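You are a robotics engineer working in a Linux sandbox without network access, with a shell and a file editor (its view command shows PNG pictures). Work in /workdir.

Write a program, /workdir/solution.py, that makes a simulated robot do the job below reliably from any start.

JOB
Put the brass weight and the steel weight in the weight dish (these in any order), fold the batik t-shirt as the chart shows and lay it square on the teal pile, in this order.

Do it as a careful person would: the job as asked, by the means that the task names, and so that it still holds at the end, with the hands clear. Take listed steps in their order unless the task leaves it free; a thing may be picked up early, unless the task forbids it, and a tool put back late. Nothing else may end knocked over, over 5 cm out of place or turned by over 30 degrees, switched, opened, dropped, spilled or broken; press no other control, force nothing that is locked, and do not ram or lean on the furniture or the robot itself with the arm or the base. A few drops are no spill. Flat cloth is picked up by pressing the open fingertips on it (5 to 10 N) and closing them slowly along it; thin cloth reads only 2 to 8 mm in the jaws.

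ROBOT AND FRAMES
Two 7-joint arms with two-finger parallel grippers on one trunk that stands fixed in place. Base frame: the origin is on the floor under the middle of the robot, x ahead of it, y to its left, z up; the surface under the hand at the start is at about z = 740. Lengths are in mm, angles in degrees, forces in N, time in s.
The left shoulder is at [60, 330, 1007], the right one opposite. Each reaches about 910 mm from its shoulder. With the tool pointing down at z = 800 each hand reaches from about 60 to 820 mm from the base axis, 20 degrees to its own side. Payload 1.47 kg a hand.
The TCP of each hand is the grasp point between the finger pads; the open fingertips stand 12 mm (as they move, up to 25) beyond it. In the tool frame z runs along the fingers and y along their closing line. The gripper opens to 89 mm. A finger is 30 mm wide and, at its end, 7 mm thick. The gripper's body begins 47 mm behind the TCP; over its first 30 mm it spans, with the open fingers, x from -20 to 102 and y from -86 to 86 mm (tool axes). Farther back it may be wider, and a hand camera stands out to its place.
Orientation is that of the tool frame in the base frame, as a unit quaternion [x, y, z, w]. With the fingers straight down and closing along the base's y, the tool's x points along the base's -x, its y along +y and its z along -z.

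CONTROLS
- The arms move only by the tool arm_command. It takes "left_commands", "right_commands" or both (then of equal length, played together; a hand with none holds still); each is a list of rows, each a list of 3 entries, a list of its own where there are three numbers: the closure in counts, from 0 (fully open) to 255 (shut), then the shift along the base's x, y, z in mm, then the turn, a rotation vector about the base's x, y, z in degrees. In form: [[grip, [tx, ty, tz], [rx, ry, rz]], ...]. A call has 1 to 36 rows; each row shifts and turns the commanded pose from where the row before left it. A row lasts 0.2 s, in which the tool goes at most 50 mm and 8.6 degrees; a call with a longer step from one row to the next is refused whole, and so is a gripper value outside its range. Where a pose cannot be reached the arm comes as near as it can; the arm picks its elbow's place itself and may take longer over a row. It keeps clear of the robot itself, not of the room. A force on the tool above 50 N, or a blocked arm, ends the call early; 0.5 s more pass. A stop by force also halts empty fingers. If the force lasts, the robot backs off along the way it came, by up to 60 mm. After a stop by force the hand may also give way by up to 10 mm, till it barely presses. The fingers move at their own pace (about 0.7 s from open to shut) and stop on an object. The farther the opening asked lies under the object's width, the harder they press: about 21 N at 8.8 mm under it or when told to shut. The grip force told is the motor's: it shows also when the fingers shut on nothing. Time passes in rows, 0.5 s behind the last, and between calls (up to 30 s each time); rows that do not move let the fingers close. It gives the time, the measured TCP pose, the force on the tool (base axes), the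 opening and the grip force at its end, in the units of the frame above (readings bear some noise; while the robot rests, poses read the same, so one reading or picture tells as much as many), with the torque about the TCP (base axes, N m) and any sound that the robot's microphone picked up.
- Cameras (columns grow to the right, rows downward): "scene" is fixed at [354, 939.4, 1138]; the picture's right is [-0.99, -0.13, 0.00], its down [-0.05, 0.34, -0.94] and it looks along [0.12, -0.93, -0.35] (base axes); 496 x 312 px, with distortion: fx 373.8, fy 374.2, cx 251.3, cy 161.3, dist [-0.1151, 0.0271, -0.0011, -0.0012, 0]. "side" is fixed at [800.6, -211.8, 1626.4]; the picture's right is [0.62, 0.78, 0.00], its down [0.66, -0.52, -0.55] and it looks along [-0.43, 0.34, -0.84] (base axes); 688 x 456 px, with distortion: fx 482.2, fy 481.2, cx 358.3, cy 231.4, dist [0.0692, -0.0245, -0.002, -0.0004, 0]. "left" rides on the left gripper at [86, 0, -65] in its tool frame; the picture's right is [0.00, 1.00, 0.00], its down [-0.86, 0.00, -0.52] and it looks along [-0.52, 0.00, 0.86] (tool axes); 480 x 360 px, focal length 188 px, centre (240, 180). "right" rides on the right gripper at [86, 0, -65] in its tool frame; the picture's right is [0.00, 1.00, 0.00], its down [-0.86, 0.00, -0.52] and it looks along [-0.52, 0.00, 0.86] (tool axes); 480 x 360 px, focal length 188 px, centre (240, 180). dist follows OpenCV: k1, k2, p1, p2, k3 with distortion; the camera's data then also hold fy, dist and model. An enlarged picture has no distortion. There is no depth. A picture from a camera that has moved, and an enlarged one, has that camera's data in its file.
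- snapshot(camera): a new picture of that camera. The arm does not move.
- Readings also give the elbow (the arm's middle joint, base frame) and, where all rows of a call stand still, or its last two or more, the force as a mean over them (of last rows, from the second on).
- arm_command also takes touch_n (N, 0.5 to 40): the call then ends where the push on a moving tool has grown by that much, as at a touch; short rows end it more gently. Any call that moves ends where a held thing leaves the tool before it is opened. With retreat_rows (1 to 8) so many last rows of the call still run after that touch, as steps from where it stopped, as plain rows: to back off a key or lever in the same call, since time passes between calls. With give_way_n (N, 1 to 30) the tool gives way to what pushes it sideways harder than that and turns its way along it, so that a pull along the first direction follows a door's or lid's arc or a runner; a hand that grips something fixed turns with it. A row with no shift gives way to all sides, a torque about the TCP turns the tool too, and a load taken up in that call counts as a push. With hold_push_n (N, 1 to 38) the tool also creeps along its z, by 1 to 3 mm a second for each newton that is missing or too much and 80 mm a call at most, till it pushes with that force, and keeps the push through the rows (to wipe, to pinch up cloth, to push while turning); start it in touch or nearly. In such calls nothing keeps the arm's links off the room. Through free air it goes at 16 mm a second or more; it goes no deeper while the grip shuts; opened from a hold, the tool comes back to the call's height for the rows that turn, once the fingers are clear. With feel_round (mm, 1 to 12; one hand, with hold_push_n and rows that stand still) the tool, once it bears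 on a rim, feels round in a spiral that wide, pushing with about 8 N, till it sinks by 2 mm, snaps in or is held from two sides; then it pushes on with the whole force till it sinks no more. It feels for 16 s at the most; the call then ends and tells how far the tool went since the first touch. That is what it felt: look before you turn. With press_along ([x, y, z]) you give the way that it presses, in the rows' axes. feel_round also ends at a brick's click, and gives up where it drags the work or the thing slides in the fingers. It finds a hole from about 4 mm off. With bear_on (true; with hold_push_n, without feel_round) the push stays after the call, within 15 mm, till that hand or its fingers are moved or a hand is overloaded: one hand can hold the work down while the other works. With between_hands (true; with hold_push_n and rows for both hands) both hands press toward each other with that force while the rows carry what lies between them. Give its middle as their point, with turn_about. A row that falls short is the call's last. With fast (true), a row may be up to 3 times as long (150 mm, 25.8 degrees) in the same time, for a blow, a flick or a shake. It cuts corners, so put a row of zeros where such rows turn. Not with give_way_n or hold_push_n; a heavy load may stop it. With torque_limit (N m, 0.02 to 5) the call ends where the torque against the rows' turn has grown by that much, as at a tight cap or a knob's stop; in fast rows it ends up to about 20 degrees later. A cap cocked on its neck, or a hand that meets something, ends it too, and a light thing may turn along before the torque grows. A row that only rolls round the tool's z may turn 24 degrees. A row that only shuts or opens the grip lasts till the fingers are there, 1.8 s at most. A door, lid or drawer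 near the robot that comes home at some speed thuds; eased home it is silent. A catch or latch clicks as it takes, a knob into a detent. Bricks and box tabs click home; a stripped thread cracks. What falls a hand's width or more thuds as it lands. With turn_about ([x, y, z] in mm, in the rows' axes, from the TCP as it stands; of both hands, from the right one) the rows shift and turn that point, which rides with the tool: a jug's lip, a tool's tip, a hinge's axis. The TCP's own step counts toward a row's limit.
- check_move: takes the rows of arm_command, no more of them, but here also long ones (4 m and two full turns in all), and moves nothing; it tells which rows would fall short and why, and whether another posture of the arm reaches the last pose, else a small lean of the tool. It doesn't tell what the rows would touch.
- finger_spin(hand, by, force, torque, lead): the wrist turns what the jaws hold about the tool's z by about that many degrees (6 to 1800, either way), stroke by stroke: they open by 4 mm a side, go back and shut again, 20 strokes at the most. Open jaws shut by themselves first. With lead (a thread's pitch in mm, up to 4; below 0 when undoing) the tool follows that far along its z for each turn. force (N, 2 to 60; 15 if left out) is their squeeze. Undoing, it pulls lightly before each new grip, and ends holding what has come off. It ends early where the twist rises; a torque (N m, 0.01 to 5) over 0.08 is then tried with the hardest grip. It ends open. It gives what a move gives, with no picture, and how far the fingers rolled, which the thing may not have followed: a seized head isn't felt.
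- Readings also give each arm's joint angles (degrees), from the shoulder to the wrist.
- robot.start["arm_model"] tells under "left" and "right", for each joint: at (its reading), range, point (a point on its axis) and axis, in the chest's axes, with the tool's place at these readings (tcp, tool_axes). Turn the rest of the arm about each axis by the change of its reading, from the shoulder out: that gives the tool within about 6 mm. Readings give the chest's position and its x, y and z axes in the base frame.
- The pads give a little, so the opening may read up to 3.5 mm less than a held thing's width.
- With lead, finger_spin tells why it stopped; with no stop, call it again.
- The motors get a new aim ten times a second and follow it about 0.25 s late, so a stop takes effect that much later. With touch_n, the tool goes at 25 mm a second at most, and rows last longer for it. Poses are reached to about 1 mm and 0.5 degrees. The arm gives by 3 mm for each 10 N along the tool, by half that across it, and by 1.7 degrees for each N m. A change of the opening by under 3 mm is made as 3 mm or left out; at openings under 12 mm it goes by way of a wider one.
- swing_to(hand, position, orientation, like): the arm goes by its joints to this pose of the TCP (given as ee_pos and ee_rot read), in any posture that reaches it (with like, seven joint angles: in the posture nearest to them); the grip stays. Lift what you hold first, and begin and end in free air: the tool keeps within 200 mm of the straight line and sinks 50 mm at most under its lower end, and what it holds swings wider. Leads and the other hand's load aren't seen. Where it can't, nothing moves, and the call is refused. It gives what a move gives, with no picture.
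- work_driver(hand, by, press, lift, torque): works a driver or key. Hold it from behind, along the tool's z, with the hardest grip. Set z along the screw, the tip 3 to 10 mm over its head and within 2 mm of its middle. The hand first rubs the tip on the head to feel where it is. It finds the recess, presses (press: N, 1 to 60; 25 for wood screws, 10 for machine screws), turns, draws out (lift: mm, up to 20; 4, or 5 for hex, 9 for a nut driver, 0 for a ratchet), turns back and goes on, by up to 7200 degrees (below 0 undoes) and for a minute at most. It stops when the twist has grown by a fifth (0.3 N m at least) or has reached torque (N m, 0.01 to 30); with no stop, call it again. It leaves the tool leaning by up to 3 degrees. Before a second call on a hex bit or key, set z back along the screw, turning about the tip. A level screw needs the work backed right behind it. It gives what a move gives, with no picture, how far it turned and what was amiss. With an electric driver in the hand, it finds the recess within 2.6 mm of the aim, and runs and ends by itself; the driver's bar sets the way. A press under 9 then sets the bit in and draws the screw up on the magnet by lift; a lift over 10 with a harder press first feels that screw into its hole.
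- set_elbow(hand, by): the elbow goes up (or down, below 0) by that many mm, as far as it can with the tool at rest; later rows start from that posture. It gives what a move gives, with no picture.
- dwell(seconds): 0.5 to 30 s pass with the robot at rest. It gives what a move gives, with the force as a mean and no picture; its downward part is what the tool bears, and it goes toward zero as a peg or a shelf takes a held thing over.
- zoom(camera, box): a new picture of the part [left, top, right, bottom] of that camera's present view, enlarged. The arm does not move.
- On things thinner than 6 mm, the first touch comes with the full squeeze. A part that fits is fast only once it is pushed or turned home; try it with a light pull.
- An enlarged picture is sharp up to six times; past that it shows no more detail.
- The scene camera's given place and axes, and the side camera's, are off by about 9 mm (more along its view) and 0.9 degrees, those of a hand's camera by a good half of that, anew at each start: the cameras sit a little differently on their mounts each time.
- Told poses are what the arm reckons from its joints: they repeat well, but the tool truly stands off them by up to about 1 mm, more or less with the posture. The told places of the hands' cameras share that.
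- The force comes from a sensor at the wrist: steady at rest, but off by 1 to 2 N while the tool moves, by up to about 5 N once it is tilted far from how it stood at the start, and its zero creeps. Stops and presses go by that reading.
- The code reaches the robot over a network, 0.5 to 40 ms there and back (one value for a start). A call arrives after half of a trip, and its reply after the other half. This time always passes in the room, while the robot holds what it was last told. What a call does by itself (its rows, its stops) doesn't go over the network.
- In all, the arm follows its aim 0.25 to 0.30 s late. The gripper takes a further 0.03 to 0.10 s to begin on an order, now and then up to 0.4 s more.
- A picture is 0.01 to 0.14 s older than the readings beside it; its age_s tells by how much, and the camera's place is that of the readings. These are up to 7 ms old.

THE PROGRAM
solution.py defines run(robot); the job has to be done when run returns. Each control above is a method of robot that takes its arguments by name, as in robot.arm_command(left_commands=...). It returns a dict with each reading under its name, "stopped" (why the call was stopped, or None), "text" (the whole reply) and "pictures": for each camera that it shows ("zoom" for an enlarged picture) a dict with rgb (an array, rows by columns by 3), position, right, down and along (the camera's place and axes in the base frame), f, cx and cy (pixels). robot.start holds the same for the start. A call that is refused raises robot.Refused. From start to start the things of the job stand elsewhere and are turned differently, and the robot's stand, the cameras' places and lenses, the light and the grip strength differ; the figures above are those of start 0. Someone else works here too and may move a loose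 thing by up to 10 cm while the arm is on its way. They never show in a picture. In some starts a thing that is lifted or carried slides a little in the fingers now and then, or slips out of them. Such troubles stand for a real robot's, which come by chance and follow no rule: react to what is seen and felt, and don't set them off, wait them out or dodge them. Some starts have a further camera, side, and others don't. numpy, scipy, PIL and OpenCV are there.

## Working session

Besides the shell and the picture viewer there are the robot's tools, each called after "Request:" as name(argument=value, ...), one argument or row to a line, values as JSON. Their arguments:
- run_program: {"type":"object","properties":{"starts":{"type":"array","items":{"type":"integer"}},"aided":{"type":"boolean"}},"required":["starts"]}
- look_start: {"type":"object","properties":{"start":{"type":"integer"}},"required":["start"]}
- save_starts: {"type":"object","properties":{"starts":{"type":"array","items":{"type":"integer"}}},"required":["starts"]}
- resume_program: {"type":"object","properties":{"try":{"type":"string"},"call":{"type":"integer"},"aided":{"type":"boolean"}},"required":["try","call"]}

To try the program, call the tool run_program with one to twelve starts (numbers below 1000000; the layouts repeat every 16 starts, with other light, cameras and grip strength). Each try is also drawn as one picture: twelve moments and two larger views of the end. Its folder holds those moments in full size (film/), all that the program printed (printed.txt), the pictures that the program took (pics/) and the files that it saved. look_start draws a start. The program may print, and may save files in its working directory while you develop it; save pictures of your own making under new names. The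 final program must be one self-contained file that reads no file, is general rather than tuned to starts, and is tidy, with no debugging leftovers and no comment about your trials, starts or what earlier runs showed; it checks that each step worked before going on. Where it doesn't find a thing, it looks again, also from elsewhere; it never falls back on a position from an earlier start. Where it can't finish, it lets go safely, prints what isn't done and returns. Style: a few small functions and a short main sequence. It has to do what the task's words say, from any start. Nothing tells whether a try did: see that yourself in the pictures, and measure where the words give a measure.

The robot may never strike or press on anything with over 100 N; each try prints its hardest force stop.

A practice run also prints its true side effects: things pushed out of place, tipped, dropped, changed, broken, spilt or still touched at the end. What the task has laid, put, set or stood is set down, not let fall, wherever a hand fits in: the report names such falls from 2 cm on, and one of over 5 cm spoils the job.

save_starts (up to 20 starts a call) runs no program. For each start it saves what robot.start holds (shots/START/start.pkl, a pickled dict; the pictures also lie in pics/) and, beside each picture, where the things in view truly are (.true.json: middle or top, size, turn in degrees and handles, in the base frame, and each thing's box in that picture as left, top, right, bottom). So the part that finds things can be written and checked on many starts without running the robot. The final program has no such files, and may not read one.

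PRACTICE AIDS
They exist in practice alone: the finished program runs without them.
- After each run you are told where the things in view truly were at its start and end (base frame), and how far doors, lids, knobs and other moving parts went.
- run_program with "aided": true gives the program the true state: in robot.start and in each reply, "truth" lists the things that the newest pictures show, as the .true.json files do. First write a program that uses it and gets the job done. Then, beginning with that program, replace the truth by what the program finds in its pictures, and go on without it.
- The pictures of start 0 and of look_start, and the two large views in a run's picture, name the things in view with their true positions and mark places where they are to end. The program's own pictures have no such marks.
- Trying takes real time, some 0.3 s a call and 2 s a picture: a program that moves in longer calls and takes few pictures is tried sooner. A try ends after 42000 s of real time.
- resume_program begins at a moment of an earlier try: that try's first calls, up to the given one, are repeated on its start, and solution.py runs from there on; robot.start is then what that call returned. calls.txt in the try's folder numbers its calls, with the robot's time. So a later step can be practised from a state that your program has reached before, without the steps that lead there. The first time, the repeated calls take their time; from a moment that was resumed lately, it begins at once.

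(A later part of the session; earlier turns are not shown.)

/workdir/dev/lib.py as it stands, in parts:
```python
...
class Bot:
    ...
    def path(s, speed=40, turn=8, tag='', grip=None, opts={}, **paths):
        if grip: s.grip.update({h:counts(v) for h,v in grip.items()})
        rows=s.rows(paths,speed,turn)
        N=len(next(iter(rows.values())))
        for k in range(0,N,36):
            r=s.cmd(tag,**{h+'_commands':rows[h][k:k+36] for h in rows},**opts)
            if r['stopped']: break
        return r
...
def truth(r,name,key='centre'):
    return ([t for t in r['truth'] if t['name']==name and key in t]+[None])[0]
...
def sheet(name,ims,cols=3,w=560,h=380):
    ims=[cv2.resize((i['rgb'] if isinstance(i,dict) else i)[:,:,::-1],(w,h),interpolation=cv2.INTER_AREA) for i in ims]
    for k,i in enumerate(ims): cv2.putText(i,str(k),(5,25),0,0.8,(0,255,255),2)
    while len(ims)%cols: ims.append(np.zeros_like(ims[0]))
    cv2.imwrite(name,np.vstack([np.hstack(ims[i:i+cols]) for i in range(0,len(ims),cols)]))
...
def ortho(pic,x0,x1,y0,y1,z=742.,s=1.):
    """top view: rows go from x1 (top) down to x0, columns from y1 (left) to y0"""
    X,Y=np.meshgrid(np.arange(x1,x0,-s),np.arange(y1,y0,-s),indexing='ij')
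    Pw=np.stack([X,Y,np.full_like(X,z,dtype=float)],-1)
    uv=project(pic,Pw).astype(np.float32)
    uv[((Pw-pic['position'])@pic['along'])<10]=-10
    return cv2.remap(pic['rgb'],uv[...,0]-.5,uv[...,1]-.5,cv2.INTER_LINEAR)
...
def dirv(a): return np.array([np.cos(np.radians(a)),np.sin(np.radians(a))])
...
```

View /tmp/a.png

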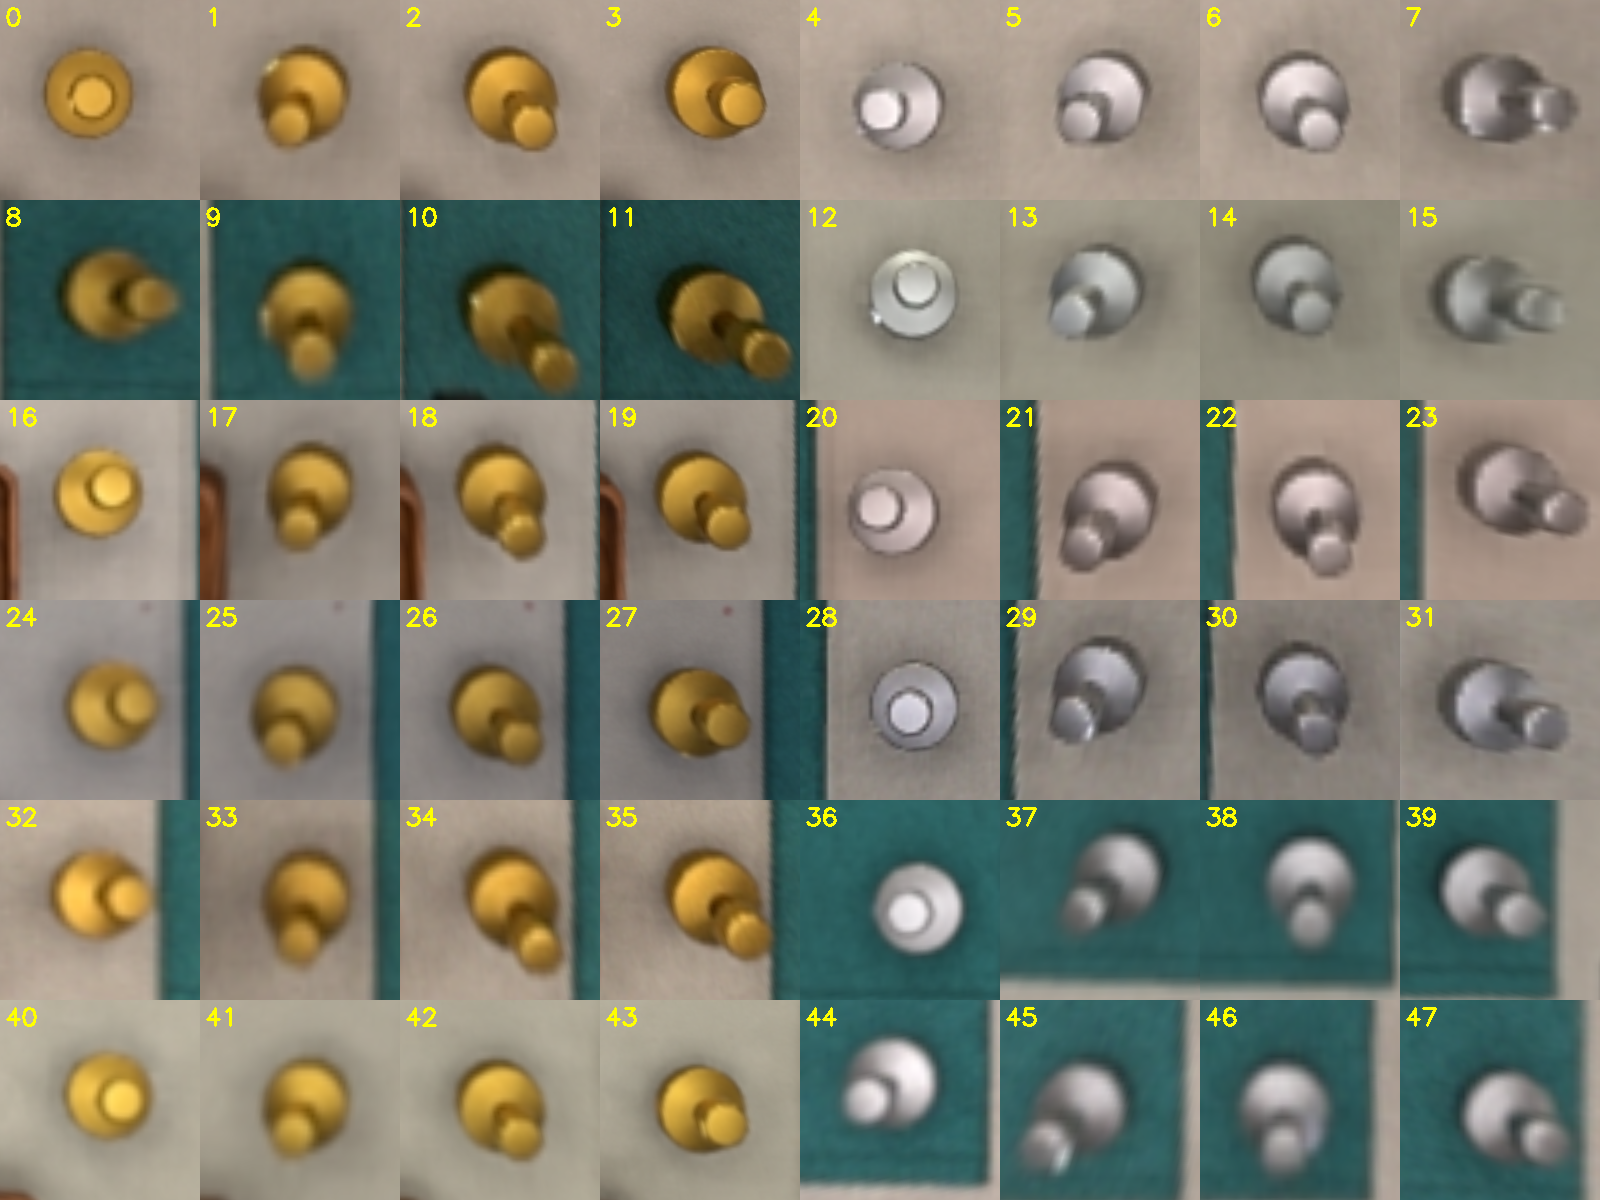

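View /tmp/b.png

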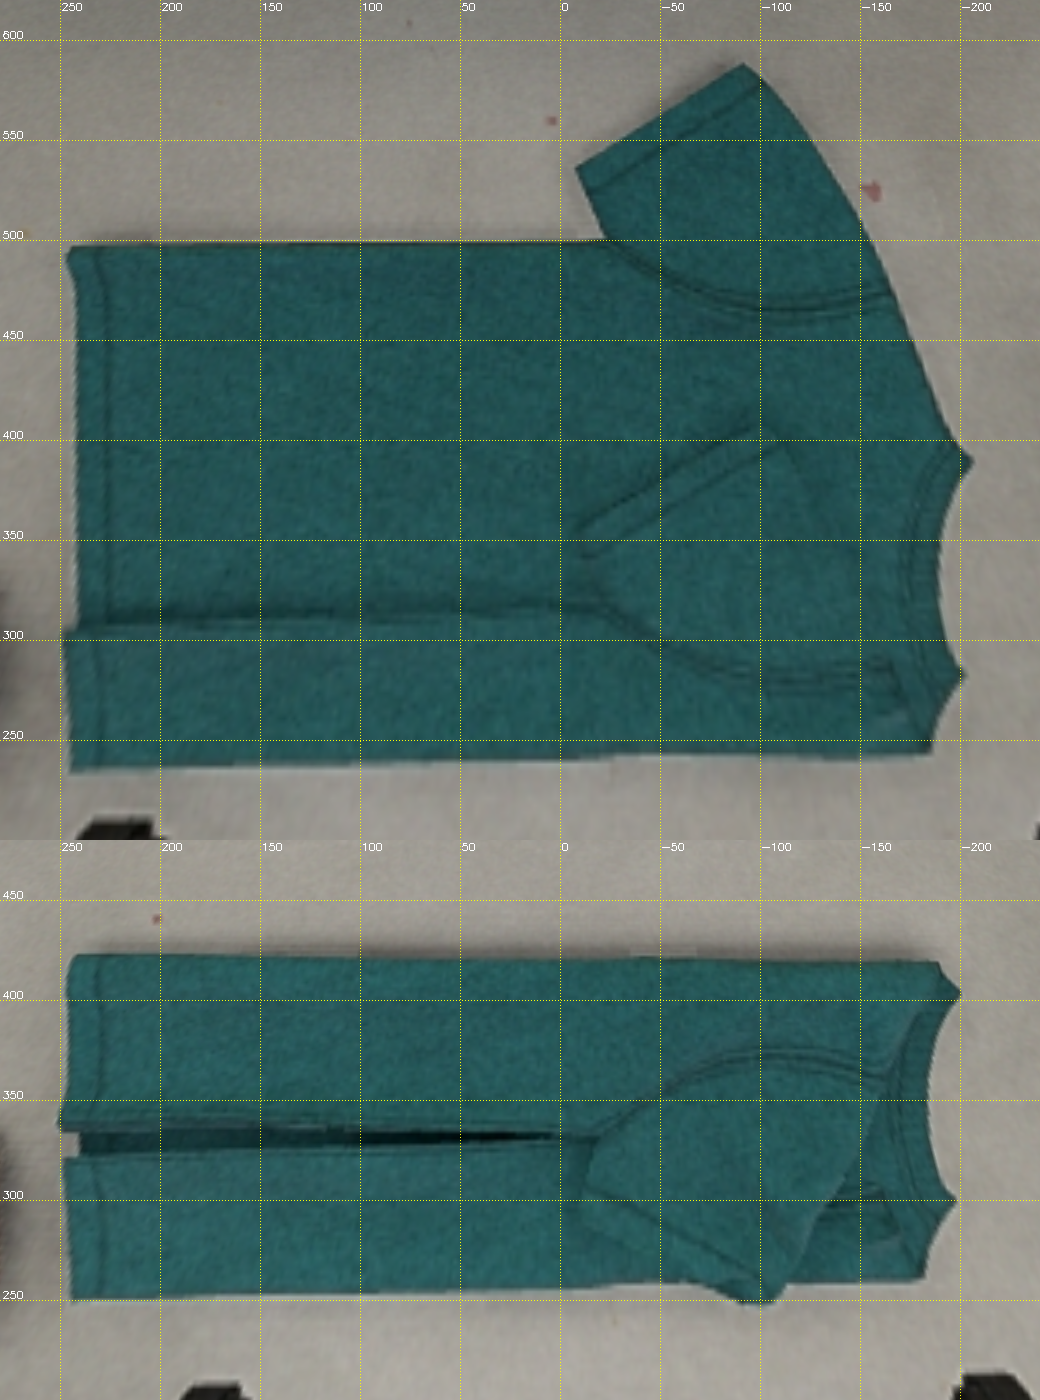

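```bash
cd /workdir && cat > /tmp/t0.py <<'E'
import sys,glob,json; sys.path.insert(0,'dev')
from lib import *
T={}
for k in range(16):
    L=[]
    for f in glob.glob(f'shots/{k}/**/*.true.json',recursive=True):
        j=json.load(open(f)); j=j if isinstance(j,list) else [v for v in j.values() if isinstance(v,list)][0]
        for t in j:
            t={a:b for a,b in t.items() if a!='box'}
            key=(t['name'],tuple(t.get('centre',t.get('top'))))
            if key not in [x[0] for x in L]: L.append((key,t))
    T[k]=[t for _,t in L]
    print(k,[(t['name'][:9],t.get('centre'),t.get('yaw')) for t in T[k] if 'fold' in t['name']])
pickle.dump(T,open('dev/truth16.pkl','wb'))
E
python3 /tmp/t0.py; cat > /tmp/t1.py <<'E'
import sys; sys.path.insert(0,'dev')
from lib import *
T=pickle.load(open('dev/truth16.pkl','rb'))
ims=[]
for k in (0,1,6,9,12,14):
    d=pickle.load(open(f'runs/007_start{k}/survey.pkl','rb')); S={'truth':T[k]}
    t=truth(S,'folded batik t-shirt')
    if t is None: continue
    w=t['centre']
    for v in (3,5):
        im=ortho(d['views'][v][2],w[0]-170,w[0]+170,w[1]-170,w[1]+170,z=775,s=.8).copy()
        for t in S['truth']:
          if t['name'].startswith('folded b'):
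            a=dirv(t['yaw']); b=dirv(t['yaw']+90)
            q=[np.array(t['centre'][:2])+i*a*94.5+j*b*114.5 for i,j in((1,1),(1,-1),(-1,-1),(-1,1))]
            cv2.polylines(im,[np.int32([[(w[1]+170-p[1])/.8,(w[0]+170-p[0])/.8] for p in q])],True,(255,255,0) if t['centre'][2]>760 else (0,0,255))
        ims.append(im)
sheet('/tmp/b.png',ims,4,425,425)
E
python3 /tmp/t1.py
```

```text
0 [('folding c', [793.0, 91.0, 873.0], -94.0), ('folded ba', [345.0, -390.0, 771.0], -100.0), ('folded ba', [355.0, -393.0, 750.0], -103.0)]
1 [('folded ba', [514.0, -592.0, 771.0], -76.0), ('folded ba', [524.0, -579.0, 750.0], -79.0)]
2 [('folded ba', [446.0, -546.0, 771.0], -108.0), ('folded ba', [455.0, -544.0, 750.0], -111.0), ('folding c', [807.0, -55.0, 873.0], -84.0)]
3 [('folding c', [784.0, 94.0, 873.0], -92.0), ('folded ba', [471.0, -434.0, 771.0], -115.0)]
4 [('folded ba', [358.0, -591.0, 771.0], -113.0), ('folded ba', [367.0, -586.0, 750.0], -116.0)]
5 [('folded ba', [414.0, -432.0, 771.0], -68.0), ('folded ba', [422.0, -424.0, 750.0], -70.0), ('folding c', [825.0, -131.0, 873.0], -102.0)]
6 [('folded ba', [537.0, -445.0, 771.0], -73.0), ('folded ba', [546.0, -434.0, 750.0], -75.0)]
7 [('folded ba', [468.0, -449.0, 771.0], -65.0), ('folded ba', [475.0, -444.0, 750.0], -67.0)]
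8 [('folded ba', [432.0, -450.0, 771.0], -80.0)]
9 [('folded ba', [479.0, -557.0, 771.0], -82.0)]
10 [('folded ba', [473.0, -402.0, 771.0], -78.0), ('folded ba', [483.0, -389.0, 750.0], -80.0)]
11 [('folded ba', [487.0, -479.0, 771.0], -103.0), ('folded ba', [496.0, -480.0, 750.0], -106.0), ('folding c', [889.0, -51.0, 873.0], -94.0)]
12 []
13 []
14 []
15 [('folded ba', [550.0, -401.0, 771.0], -68.0), ('folded ba', [558.0, -394.0, 750.0], -70.0)]
```

View /tmp/b.png

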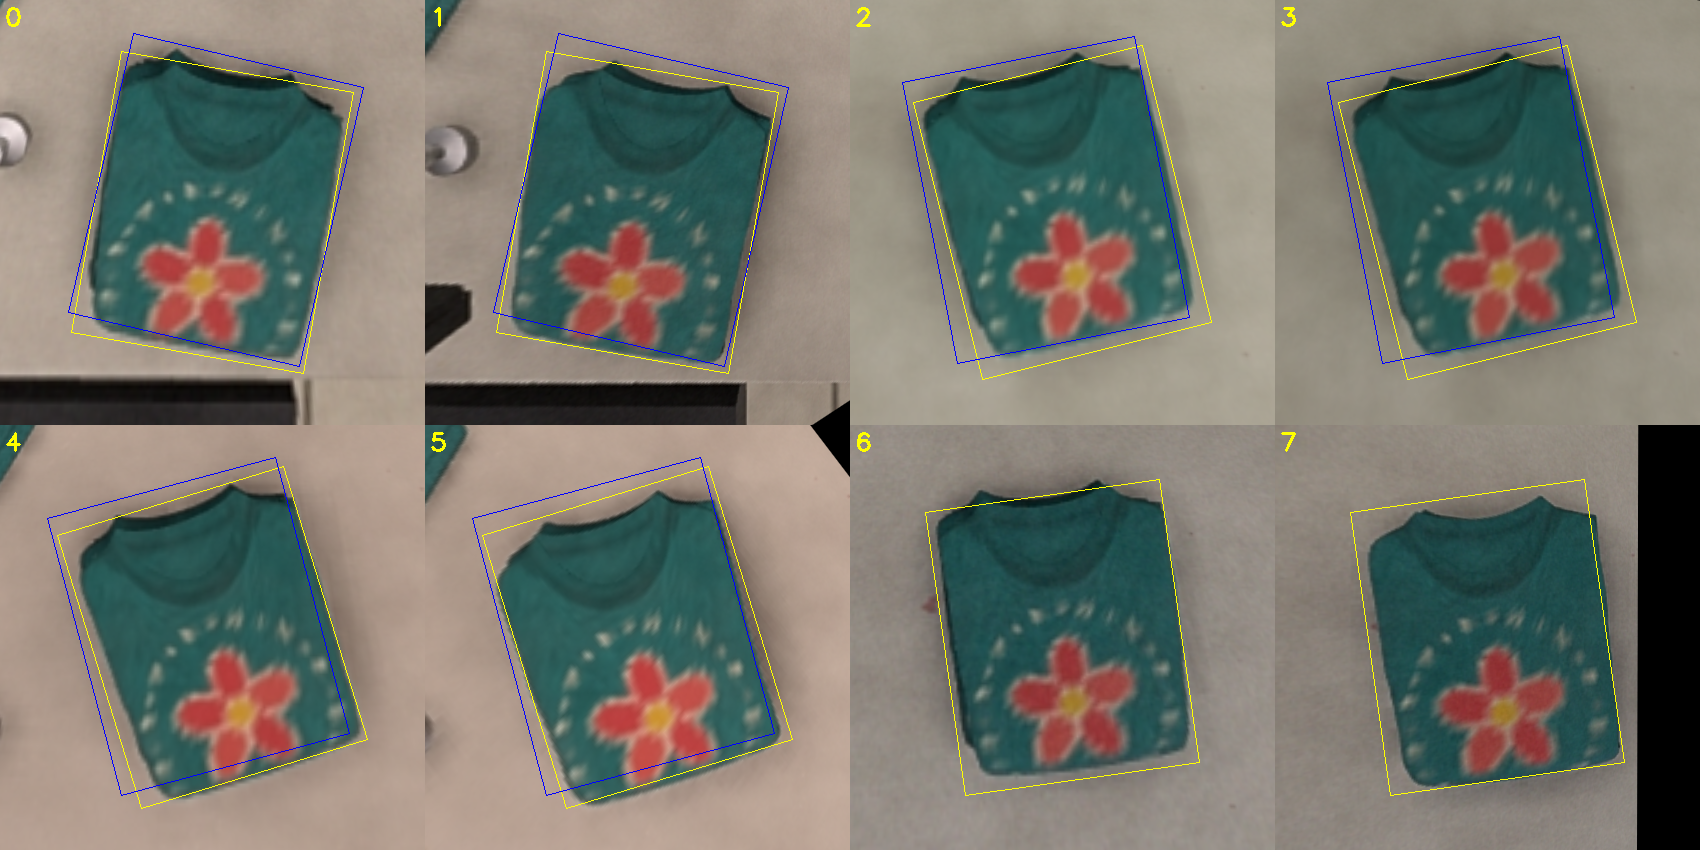

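```bash
cd /workdir && cat > dev/vision.py <<'E'
import cv2
import numpy as np
from scipy import ndimage
from scipy.optimize import least_squares
from scipy.spatial.transform import Rotation

TABLE = 740.0
MAP_ORIGIN, MAP_SIZE = np.array([100, -850]), (850, 1450)
CLEAR_ROWS = 220


def heading_vector(angle):
    return np.array([np.cos(np.radians(angle)), np.sin(np.radians(angle))])


class View:
    """A hand camera's picture, with the camera's pose corrected by its mounting error."""

    def __init__(self, picture, error=np.zeros(6)):
        self.picture = picture
        axes = np.array([picture[k] for k in ('right', 'down', 'along')], float).T
        self.position = picture['position'] + axes @ error[:3]
        self.axes = axes @ Rotation.from_rotvec(error[3:], degrees=True).as_matrix()
        self.lens = np.array([[picture['f'], 0, picture['cx'] - 0.5], [0, picture['f'], picture['cy'] - 0.5], [0, 0, 1]])

    def plane(self, z):
        """The homography from the map of the level z (1 mm a pixel, columns along x) to the picture."""
        return self.lens @ self.axes.T @ np.c_[np.eye(3)[:, :2], np.r_[MAP_ORIGIN, z] - self.position]

    def to_pixel(self, point):
        p = self.lens @ self.axes.T @ (point - self.position)
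        return p[:2] / p[2]

    def to_level(self, pixel, z):
        ray = self.axes @ np.linalg.solve(self.lens, np.r_[pixel, 1])
        return (self.position + ray * (z - self.position[2]) / ray[2])[:2]

    def top(self, z):
        """The picture as a map of the level z, in log colours with the table white, and where it is valid."""
        rgb = np.log(self.picture['rgb'][:CLEAR_ROWS].astype(np.float32) + 8)
        light = rgb.min(axis=2)
        rgb -= np.median(rgb[light > np.percentile(light, 80)], axis=0)
        warp = lambda a: cv2.warpPerspective(a, self.plane(z), MAP_SIZE, flags=cv2.INTER_LINEAR | cv2.WARP_INVERSE_MAP)
        return warp(rgb), warp(np.ones(light.shape, np.float32)) > 0.999


def colour_mask(view, z, colour):
    image, valid = view.top(z)
    r, g, b = cv2.split(cv2.GaussianBlur(image, (0, 0), 1))
    mask = {'teal': (g - r > 0.25) & (b - r > 0.15),
            'red': (r - g > 0.45) & (g - b < 0.25),
            'wood': (r - g > 0.25) & (r - b > 0.45) & (r - g > 0.8 * (g - b))}[colour]
    return mask & valid, valid


def ring_score(view, z, radius):
    """How much of a circle of this radius stands out round each place of the map: 1 at most."""
    image, valid = view.top(z)
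    image = cv2.GaussianBlur(image, (0, 0), 1.2)
    gx, gy = cv2.Sobel(image, -1, 1, 0) / 8, cv2.Sobel(image, -1, 0, 1) / 8
    weight = cv2.erode(valid.astype(np.float32), np.ones((9, 9))) / ((gx * gx + gy * gy).sum(2) + 0.03 ** 2)
    y, x = np.mgrid[-radius - 5:radius + 6, -radius - 5:radius + 6]
    ring = np.exp(-((np.hypot(x, y) - radius) / 2) ** 2)
    ring, angle = ring / ring.sum(), 2 * np.arctan2(y, x)
    return (cv2.filter2D((gx * gx - gy * gy).sum(2) * weight, -1, ring * np.cos(angle))
            + cv2.filter2D(2 * (gx * gy).sum(2) * weight, -1, ring * np.sin(angle)))
E
cat > /tmp/t2.py <<'E'
import sys; sys.path.insert(0,'dev')
from lib import *
from vision import *
T=pickle.load(open('dev/truth16.pkl','rb'))
print([truth({'truth':T[k]},'weight dish')['foot_top_z'] for k in T if truth({'truth':T[k]},'weight dish')])
ims=[]
for k in (0,1,6,9,12,14):
    d=pickle.load(open(f'runs/007_start{k}/survey.pkl','rb')); S=d['start']
    W=[np.array(truth(S,n)['centre'][:2]) for n in ('brass weight','steel weight')]
    for vi,(h,p,pic) in enumerate(d['views']):
        t0=time.time()
        v=View(pic); a=ring_score(v,750,22); b=ring_score(v,772,11); s=(a+b)/2
        pk=np.argwhere((s==cv2.dilate(s,np.ones((41,41))))&(s>.2))
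        pk=sorted(pk,key=lambda q:-s[tuple(q)])[:4]
        out=[]
        for q in pk:
            P_=q[::-1]+MAP_ORIGIN; e=[np.linalg.norm(P_-w) for w in W]
            out.append(f"{'BS'[np.argmin(e)] if min(e)<15 else str(P_)}:{s[tuple(q)]:.2f}({a[tuple(q)]:.2f},{b[tuple(q)]:.2f})")
        print(k,vi,*out,round(time.time()-t0,2))
        if vi in (2,7):
            m=np.stack([colour_mask(v,742,c)[0] for c in ('red','teal','wood')],-1).astype(np.uint8)*255
            m[~colour_mask(v,742,'red')[1]]=60
            ims.append(np.ascontiguousarray(m.transpose(1,0,2)[::-1,::-1]))
sheet('/tmp/a.png',ims,3,580,340)
E
python3 /tmp/t2.py
```

```text
[[740.0, 762.0], [740.0, 762.0], [740.0, 762.0], [740.0, 762.0], [740.0, 762.0], [740.0, 762.0], [740.0, 762.0], [740.0, 762.0], [740.0, 762.0], [740.0, 762.0], [740.0, 762.0], [740.0, 762.0], [740.0, 762.0], [740.0, 762.0], [740.0, 762.0], [740.0, 762.0]]
0 0 B:0.78(0.90,0.66) [478  52]:0.49(0.42,0.56) [507  62]:0.48(0.39,0.58) [537  34]:0.34(0.33,0.36) 0.37
0 1 S:0.60(0.57,0.62) [ 313 -384]:0.51(0.44,0.58) [ 297 -353]:0.50(0.44,0.56) [ 254 -354]:0.43(0.45,0.40) 0.31
0 2 B:0.72(0.81,0.64) S:0.56(0.61,0.51) [518  47]:0.52(0.47,0.57) [537  22]:0.50(0.43,0.58) 0.3
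0 3 S:0.61(0.68,0.55) [ 312 -386]:0.41(0.34,0.49) [ 246 -451]:0.40(0.28,0.53) [ 288 -414]:0.37(0.25,0.50) 0.32
0 4 [471  -8]:0.55(0.50,0.60) [530   9]:0.51(0.50,0.52) [464  31]:0.50(0.48,0.52) [501 -18]:0.49(0.44,0.53) 0.3
0 5 [ 311 -381]:0.37(0.18,0.56) [ 288 -406]:0.33(0.10,0.57) [ 288 -445]:0.33(0.30,0.36) [ 296 -337]:0.27(0.27,0.28) 0.3
0 6 B:0.73(0.80,0.67) [480  60]:0.29(0.02,0.57) [514  62]:0.26(-0.01,0.53) [501 214]:0.22(0.25,0.19) 0.3
0 7 B:0.66(0.69,0.64) S:0.65(0.75,0.56) [534  11]:0.53(0.45,0.60) [478  -8]:0.50(0.45,0.54) 0.31
0 8 B:0.79(0.87,0.70) [279 301]:0.31(0.39,0.23) [272 395]:0.24(0.35,0.12) [322 299]:0.24(0.16,0.31) 0.31
0 9 [476  46]:0.50(0.47,0.53) [506  56]:0.50(0.47,0.53) [534  29]:0.49(0.45,0.53) [470   7]:0.48(0.47,0.50) 0.31
1 0 B:0.73(0.75,0.72) [372 247]:0.30(0.33,0.27) [659 102]:0.28(0.42,0.15) [414 247]:0.28(0.34,0.22) 0.3
1 1 B:0.73(0.73,0.73) S:0.57(0.62,0.53) [ 570 -163]:0.49(0.41,0.57) [ 597 -173]:0.37(0.18,0.57) 0.32
1 2 B:0.72(0.62,0.83) S:0.51(0.49,0.53) [ 629 -125]:0.51(0.39,0.63) [ 611 -100]:0.51(0.45,0.57) 0.3
1 3 B:0.62(0.64,0.61) S:0.54(0.66,0.42) [ 489 -597]:0.49(0.41,0.56) [ 462 -574]:0.46(0.32,0.59) 0.29
1 4 B:0.75(0.73,0.77) S:0.54(0.58,0.50) [ 630 -126]:0.54(0.49,0.59) [ 610 -101]:0.51(0.46,0.56) 0.29
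1 5 S:0.61(0.60,0.62) [ 489 -599]:0.51(0.46,0.57) [ 478 -633]:0.44(0.35,0.54) [ 462 -574]:0.43(0.33,0.53) 0.3
1 6 [ 601 -102]:0.33(0.21,0.44) [573 -85]:0.30(0.03,0.56) B:0.28(0.40,0.16) [411 249]:0.23(0.35,0.10) 0.29
1 7 B:0.74(0.71,0.77) S:0.60(0.68,0.52) [ 638 -133]:0.52(0.46,0.58) [ 582 -154]:0.50(0.45,0.54) 0.3
1 8 B:0.71(0.62,0.80) [401  14]:0.27(0.08,0.46) [368 148]:0.26(0.32,0.20) [414 153]:0.25(0.26,0.24) 0.31
1 9 B:0.81(0.90,0.72) [572 -99]:0.51(0.47,0.55) [603 -90]:0.50(0.45,0.56) [ 631 -116]:0.48(0.45,0.52) 0.29
6 0 B:0.81(0.88,0.74) [625 -48]:0.35(0.52,0.18) [618   8]:0.33(0.06,0.60) [648  23]:0.33(0.07,0.59) 0.29
6 1 S:0.62(0.54,0.70) [616  -5]:0.35(0.54,0.17) [ 437 -401]:0.35(0.18,0.53) [611 -58]:0.34(0.08,0.60) 0.3
6 2 B:0.72(0.78,0.66) S:0.68(0.64,0.73) [665   1]:0.51(0.43,0.59) [684 -23]:0.50(0.36,0.63) 0.3
6 3 S:0.71(0.76,0.66) [ 501 -459]:0.50(0.45,0.55) [ 492 -494]:0.44(0.32,0.56) [ 472 -434]:0.37(0.26,0.49) 0.3
6 4 S:0.68(0.75,0.62) B:0.60(0.76,0.45) [624 -52]:0.52(0.48,0.57) [623 -12]:0.51(0.47,0.56) 0.3
6 5 [ 498 -452]:0.45(0.34,0.56) [ 488 -483]:0.40(0.34,0.46) [ 443 -489]:0.38(0.39,0.36) [ 466 -422]:0.37(0.34,0.39) 0.3
6 6 B:0.72(0.73,0.71) [655   3]:0.39(0.19,0.59) [628  19]:0.30(0.02,0.57) [624 -16]:0.26(0.15,0.38) 0.3
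6 7 S:0.66(0.74,0.59) B:0.61(0.68,0.54) [680 -41]:0.53(0.46,0.60) [624 -61]:0.51(0.47,0.54) 0.3
6 8 B:0.70(0.77,0.62) [432 257]:0.30(0.38,0.23) [426 343]:0.25(0.37,0.13) [628 186]:0.21(0.03,0.38) 0.3
6 9 [631  -8]:0.51(0.46,0.55) [660   2]:0.49(0.46,0.53) [689 -25]:0.49(0.46,0.52) [624 -47]:0.48(0.46,0.50) 0.3
9 0 B:0.75(0.86,0.63) [548 -36]:0.39(0.13,0.65) [518 -47]:0.39(0.13,0.64) [323 201]:0.33(0.41,0.25) 0.3
9 1 S:0.63(0.59,0.66) [ 524 -114]:0.47(0.43,0.51) [ 551 -125]:0.43(0.32,0.54) [579 -98]:0.35(0.25,0.44) 0.29
9 2 B:0.71(0.84,0.58) [578 -70]:0.54(0.46,0.63) [559 -44]:0.53(0.45,0.61) S:0.51(0.54,0.48) 0.29
9 3 S:0.64(0.64,0.63) [ 453 -563]:0.46(0.40,0.51) [ 429 -538]:0.42(0.39,0.46) [ 439 -600]:0.40(0.34,0.45) 0.3
9 4 [527 -99]:0.57(0.50,0.63) [ 557 -109]:0.51(0.45,0.57) [585 -81]:0.48(0.47,0.49) [520 -60]:0.47(0.45,0.49) 0.29
9 5 [ 449 -565]:0.48(0.45,0.51) [ 387 -593]:0.44(0.52,0.37) [ 423 -532]:0.44(0.43,0.46) [ 432 -598]:0.44(0.38,0.50) 0.3
9 6 B:0.72(0.80,0.64) [549 -45]:0.40(0.17,0.62) [521 -29]:0.28(0.02,0.55) [517 -64]:0.26(0.11,0.41) 0.32
9 7 B:0.66(0.71,0.61) S:0.64(0.70,0.58) [594 -88]:0.49(0.47,0.51) [ 534 -107]:0.48(0.44,0.52) 0.3
9 8 B:0.72(0.84,0.60) [324 210]:0.29(0.36,0.21) [365 207]:0.25(0.23,0.28) [535 122]:0.24(0.29,0.18) 0.31
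9 9 [585 -67]:0.51(0.45,0.57) [527 -50]:0.49(0.45,0.54) [520 -88]:0.49(0.48,0.51) [557 -38]:0.47(0.45,0.49) 0.3
12 0 B:0.70(0.84,0.55) [378 160]:0.31(0.43,0.18) [414 160]:0.31(0.27,0.34) [414 254]:0.29(0.27,0.31) 0.31
12 1 S:0.81(0.96,0.66) [ 564 -170]:0.50(0.43,0.56) [ 591 -182]:0.40(0.26,0.55) [ 557 -134]:0.37(0.26,0.47) 0.31
12 2 S:0.74(0.65,0.83) B:0.68(0.74,0.62) [ 616 -101]:0.53(0.48,0.59) [ 635 -126]:0.51(0.40,0.61) 0.3
12 3 S:0.76(0.70,0.81) [ 461 -583]:0.49(0.42,0.55) [ 459 -618]:0.45(0.35,0.56) [ 428 -564]:0.39(0.30,0.48) 0.31
12 4 S:0.77(0.70,0.84) B:0.70(0.75,0.65) [ 636 -129]:0.55(0.52,0.58) [ 577 -109]:0.52(0.47,0.57) 0.3
12 5 [ 459 -585]:0.49(0.44,0.53) [ 457 -619]:0.45(0.34,0.55) [ 425 -564]:0.40(0.34,0.47) [ 612 -182]:0.36(0.20,0.53) 0.3
12 6 B:0.37(0.53,0.21) [579 -88]:0.30(0.02,0.58) [ 608 -104]:0.27(0.26,0.28) [602  62]:0.24(0.27,0.21) 0.3
12 7 S:0.80(0.74,0.86) [401  60]:0.69(0.71,0.66) [ 643 -145]:0.55(0.46,0.65) [ 623 -170]:0.50(0.40,0.61) 0.3
12 8 B:0.71(0.75,0.67) [382 154]:0.30(0.32,0.28) [378 241]:0.26(0.29,0.23) [421 150]:0.24(0.19,0.29) 0.3
12 9 S:0.80(0.79,0.81) [578 -99]:0.53(0.45,0.61) [608 -89]:0.52(0.45,0.59) [ 635 -117]:0.47(0.44,0.50) 0.3
14 0 B:0.84(0.90,0.77) [473   3]:0.43(0.24,0.62) [502  11]:0.42(0.28,0.57) [280 252]:0.34(0.43,0.25) 0.3
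14 1 S:0.84(0.84,0.85) [ 378 -378]:0.51(0.40,0.61) [ 414 -375]:0.51(0.50,0.52) [482 -62]:0.45(0.28,0.61) 0.3
14 2 S:0.73(0.58,0.88) B:0.72(0.84,0.60) [529 -23]:0.54(0.44,0.63) [510   3]:0.53(0.45,0.62) 0.29
14 3 S:0.67(0.61,0.72) [ 411 -408]:0.50(0.43,0.58) [ 400 -373]:0.49(0.39,0.59) [ 381 -432]:0.43(0.41,0.45) 0.3
14 4 S:0.84(0.91,0.76) [472 -52]:0.57(0.48,0.65) [502 -62]:0.51(0.42,0.59) [529 -35]:0.47(0.43,0.51) 0.29
14 5 [ 422 -410]:0.44(0.30,0.58) [ 395 -428]:0.42(0.34,0.50) [ 359 -406]:0.38(0.36,0.40) [ 372 -363]:0.36(0.36,0.36) 0.3
14 6 B:0.68(0.79,0.58) [499   5]:0.39(0.20,0.57) [472  21]:0.30(0.01,0.59) [469 -45]:0.24(0.45,0.03) 0.31
14 7 S:0.72(0.75,0.69) [532 -32]:0.57(0.46,0.67) B:0.55(0.63,0.47) [512 -57]:0.50(0.42,0.58) 0.3
14 8 B:0.73(0.87,0.59) [277 254]:0.29(0.32,0.25) [316 253]:0.26(0.25,0.28) [269 348]:0.26(0.30,0.22) 0.31
14 9 S:0.79(0.78,0.80) [498   3]:0.53(0.47,0.59) [467  -7]:0.53(0.45,0.62) [525 -25]:0.47(0.44,0.50) 0.31
```

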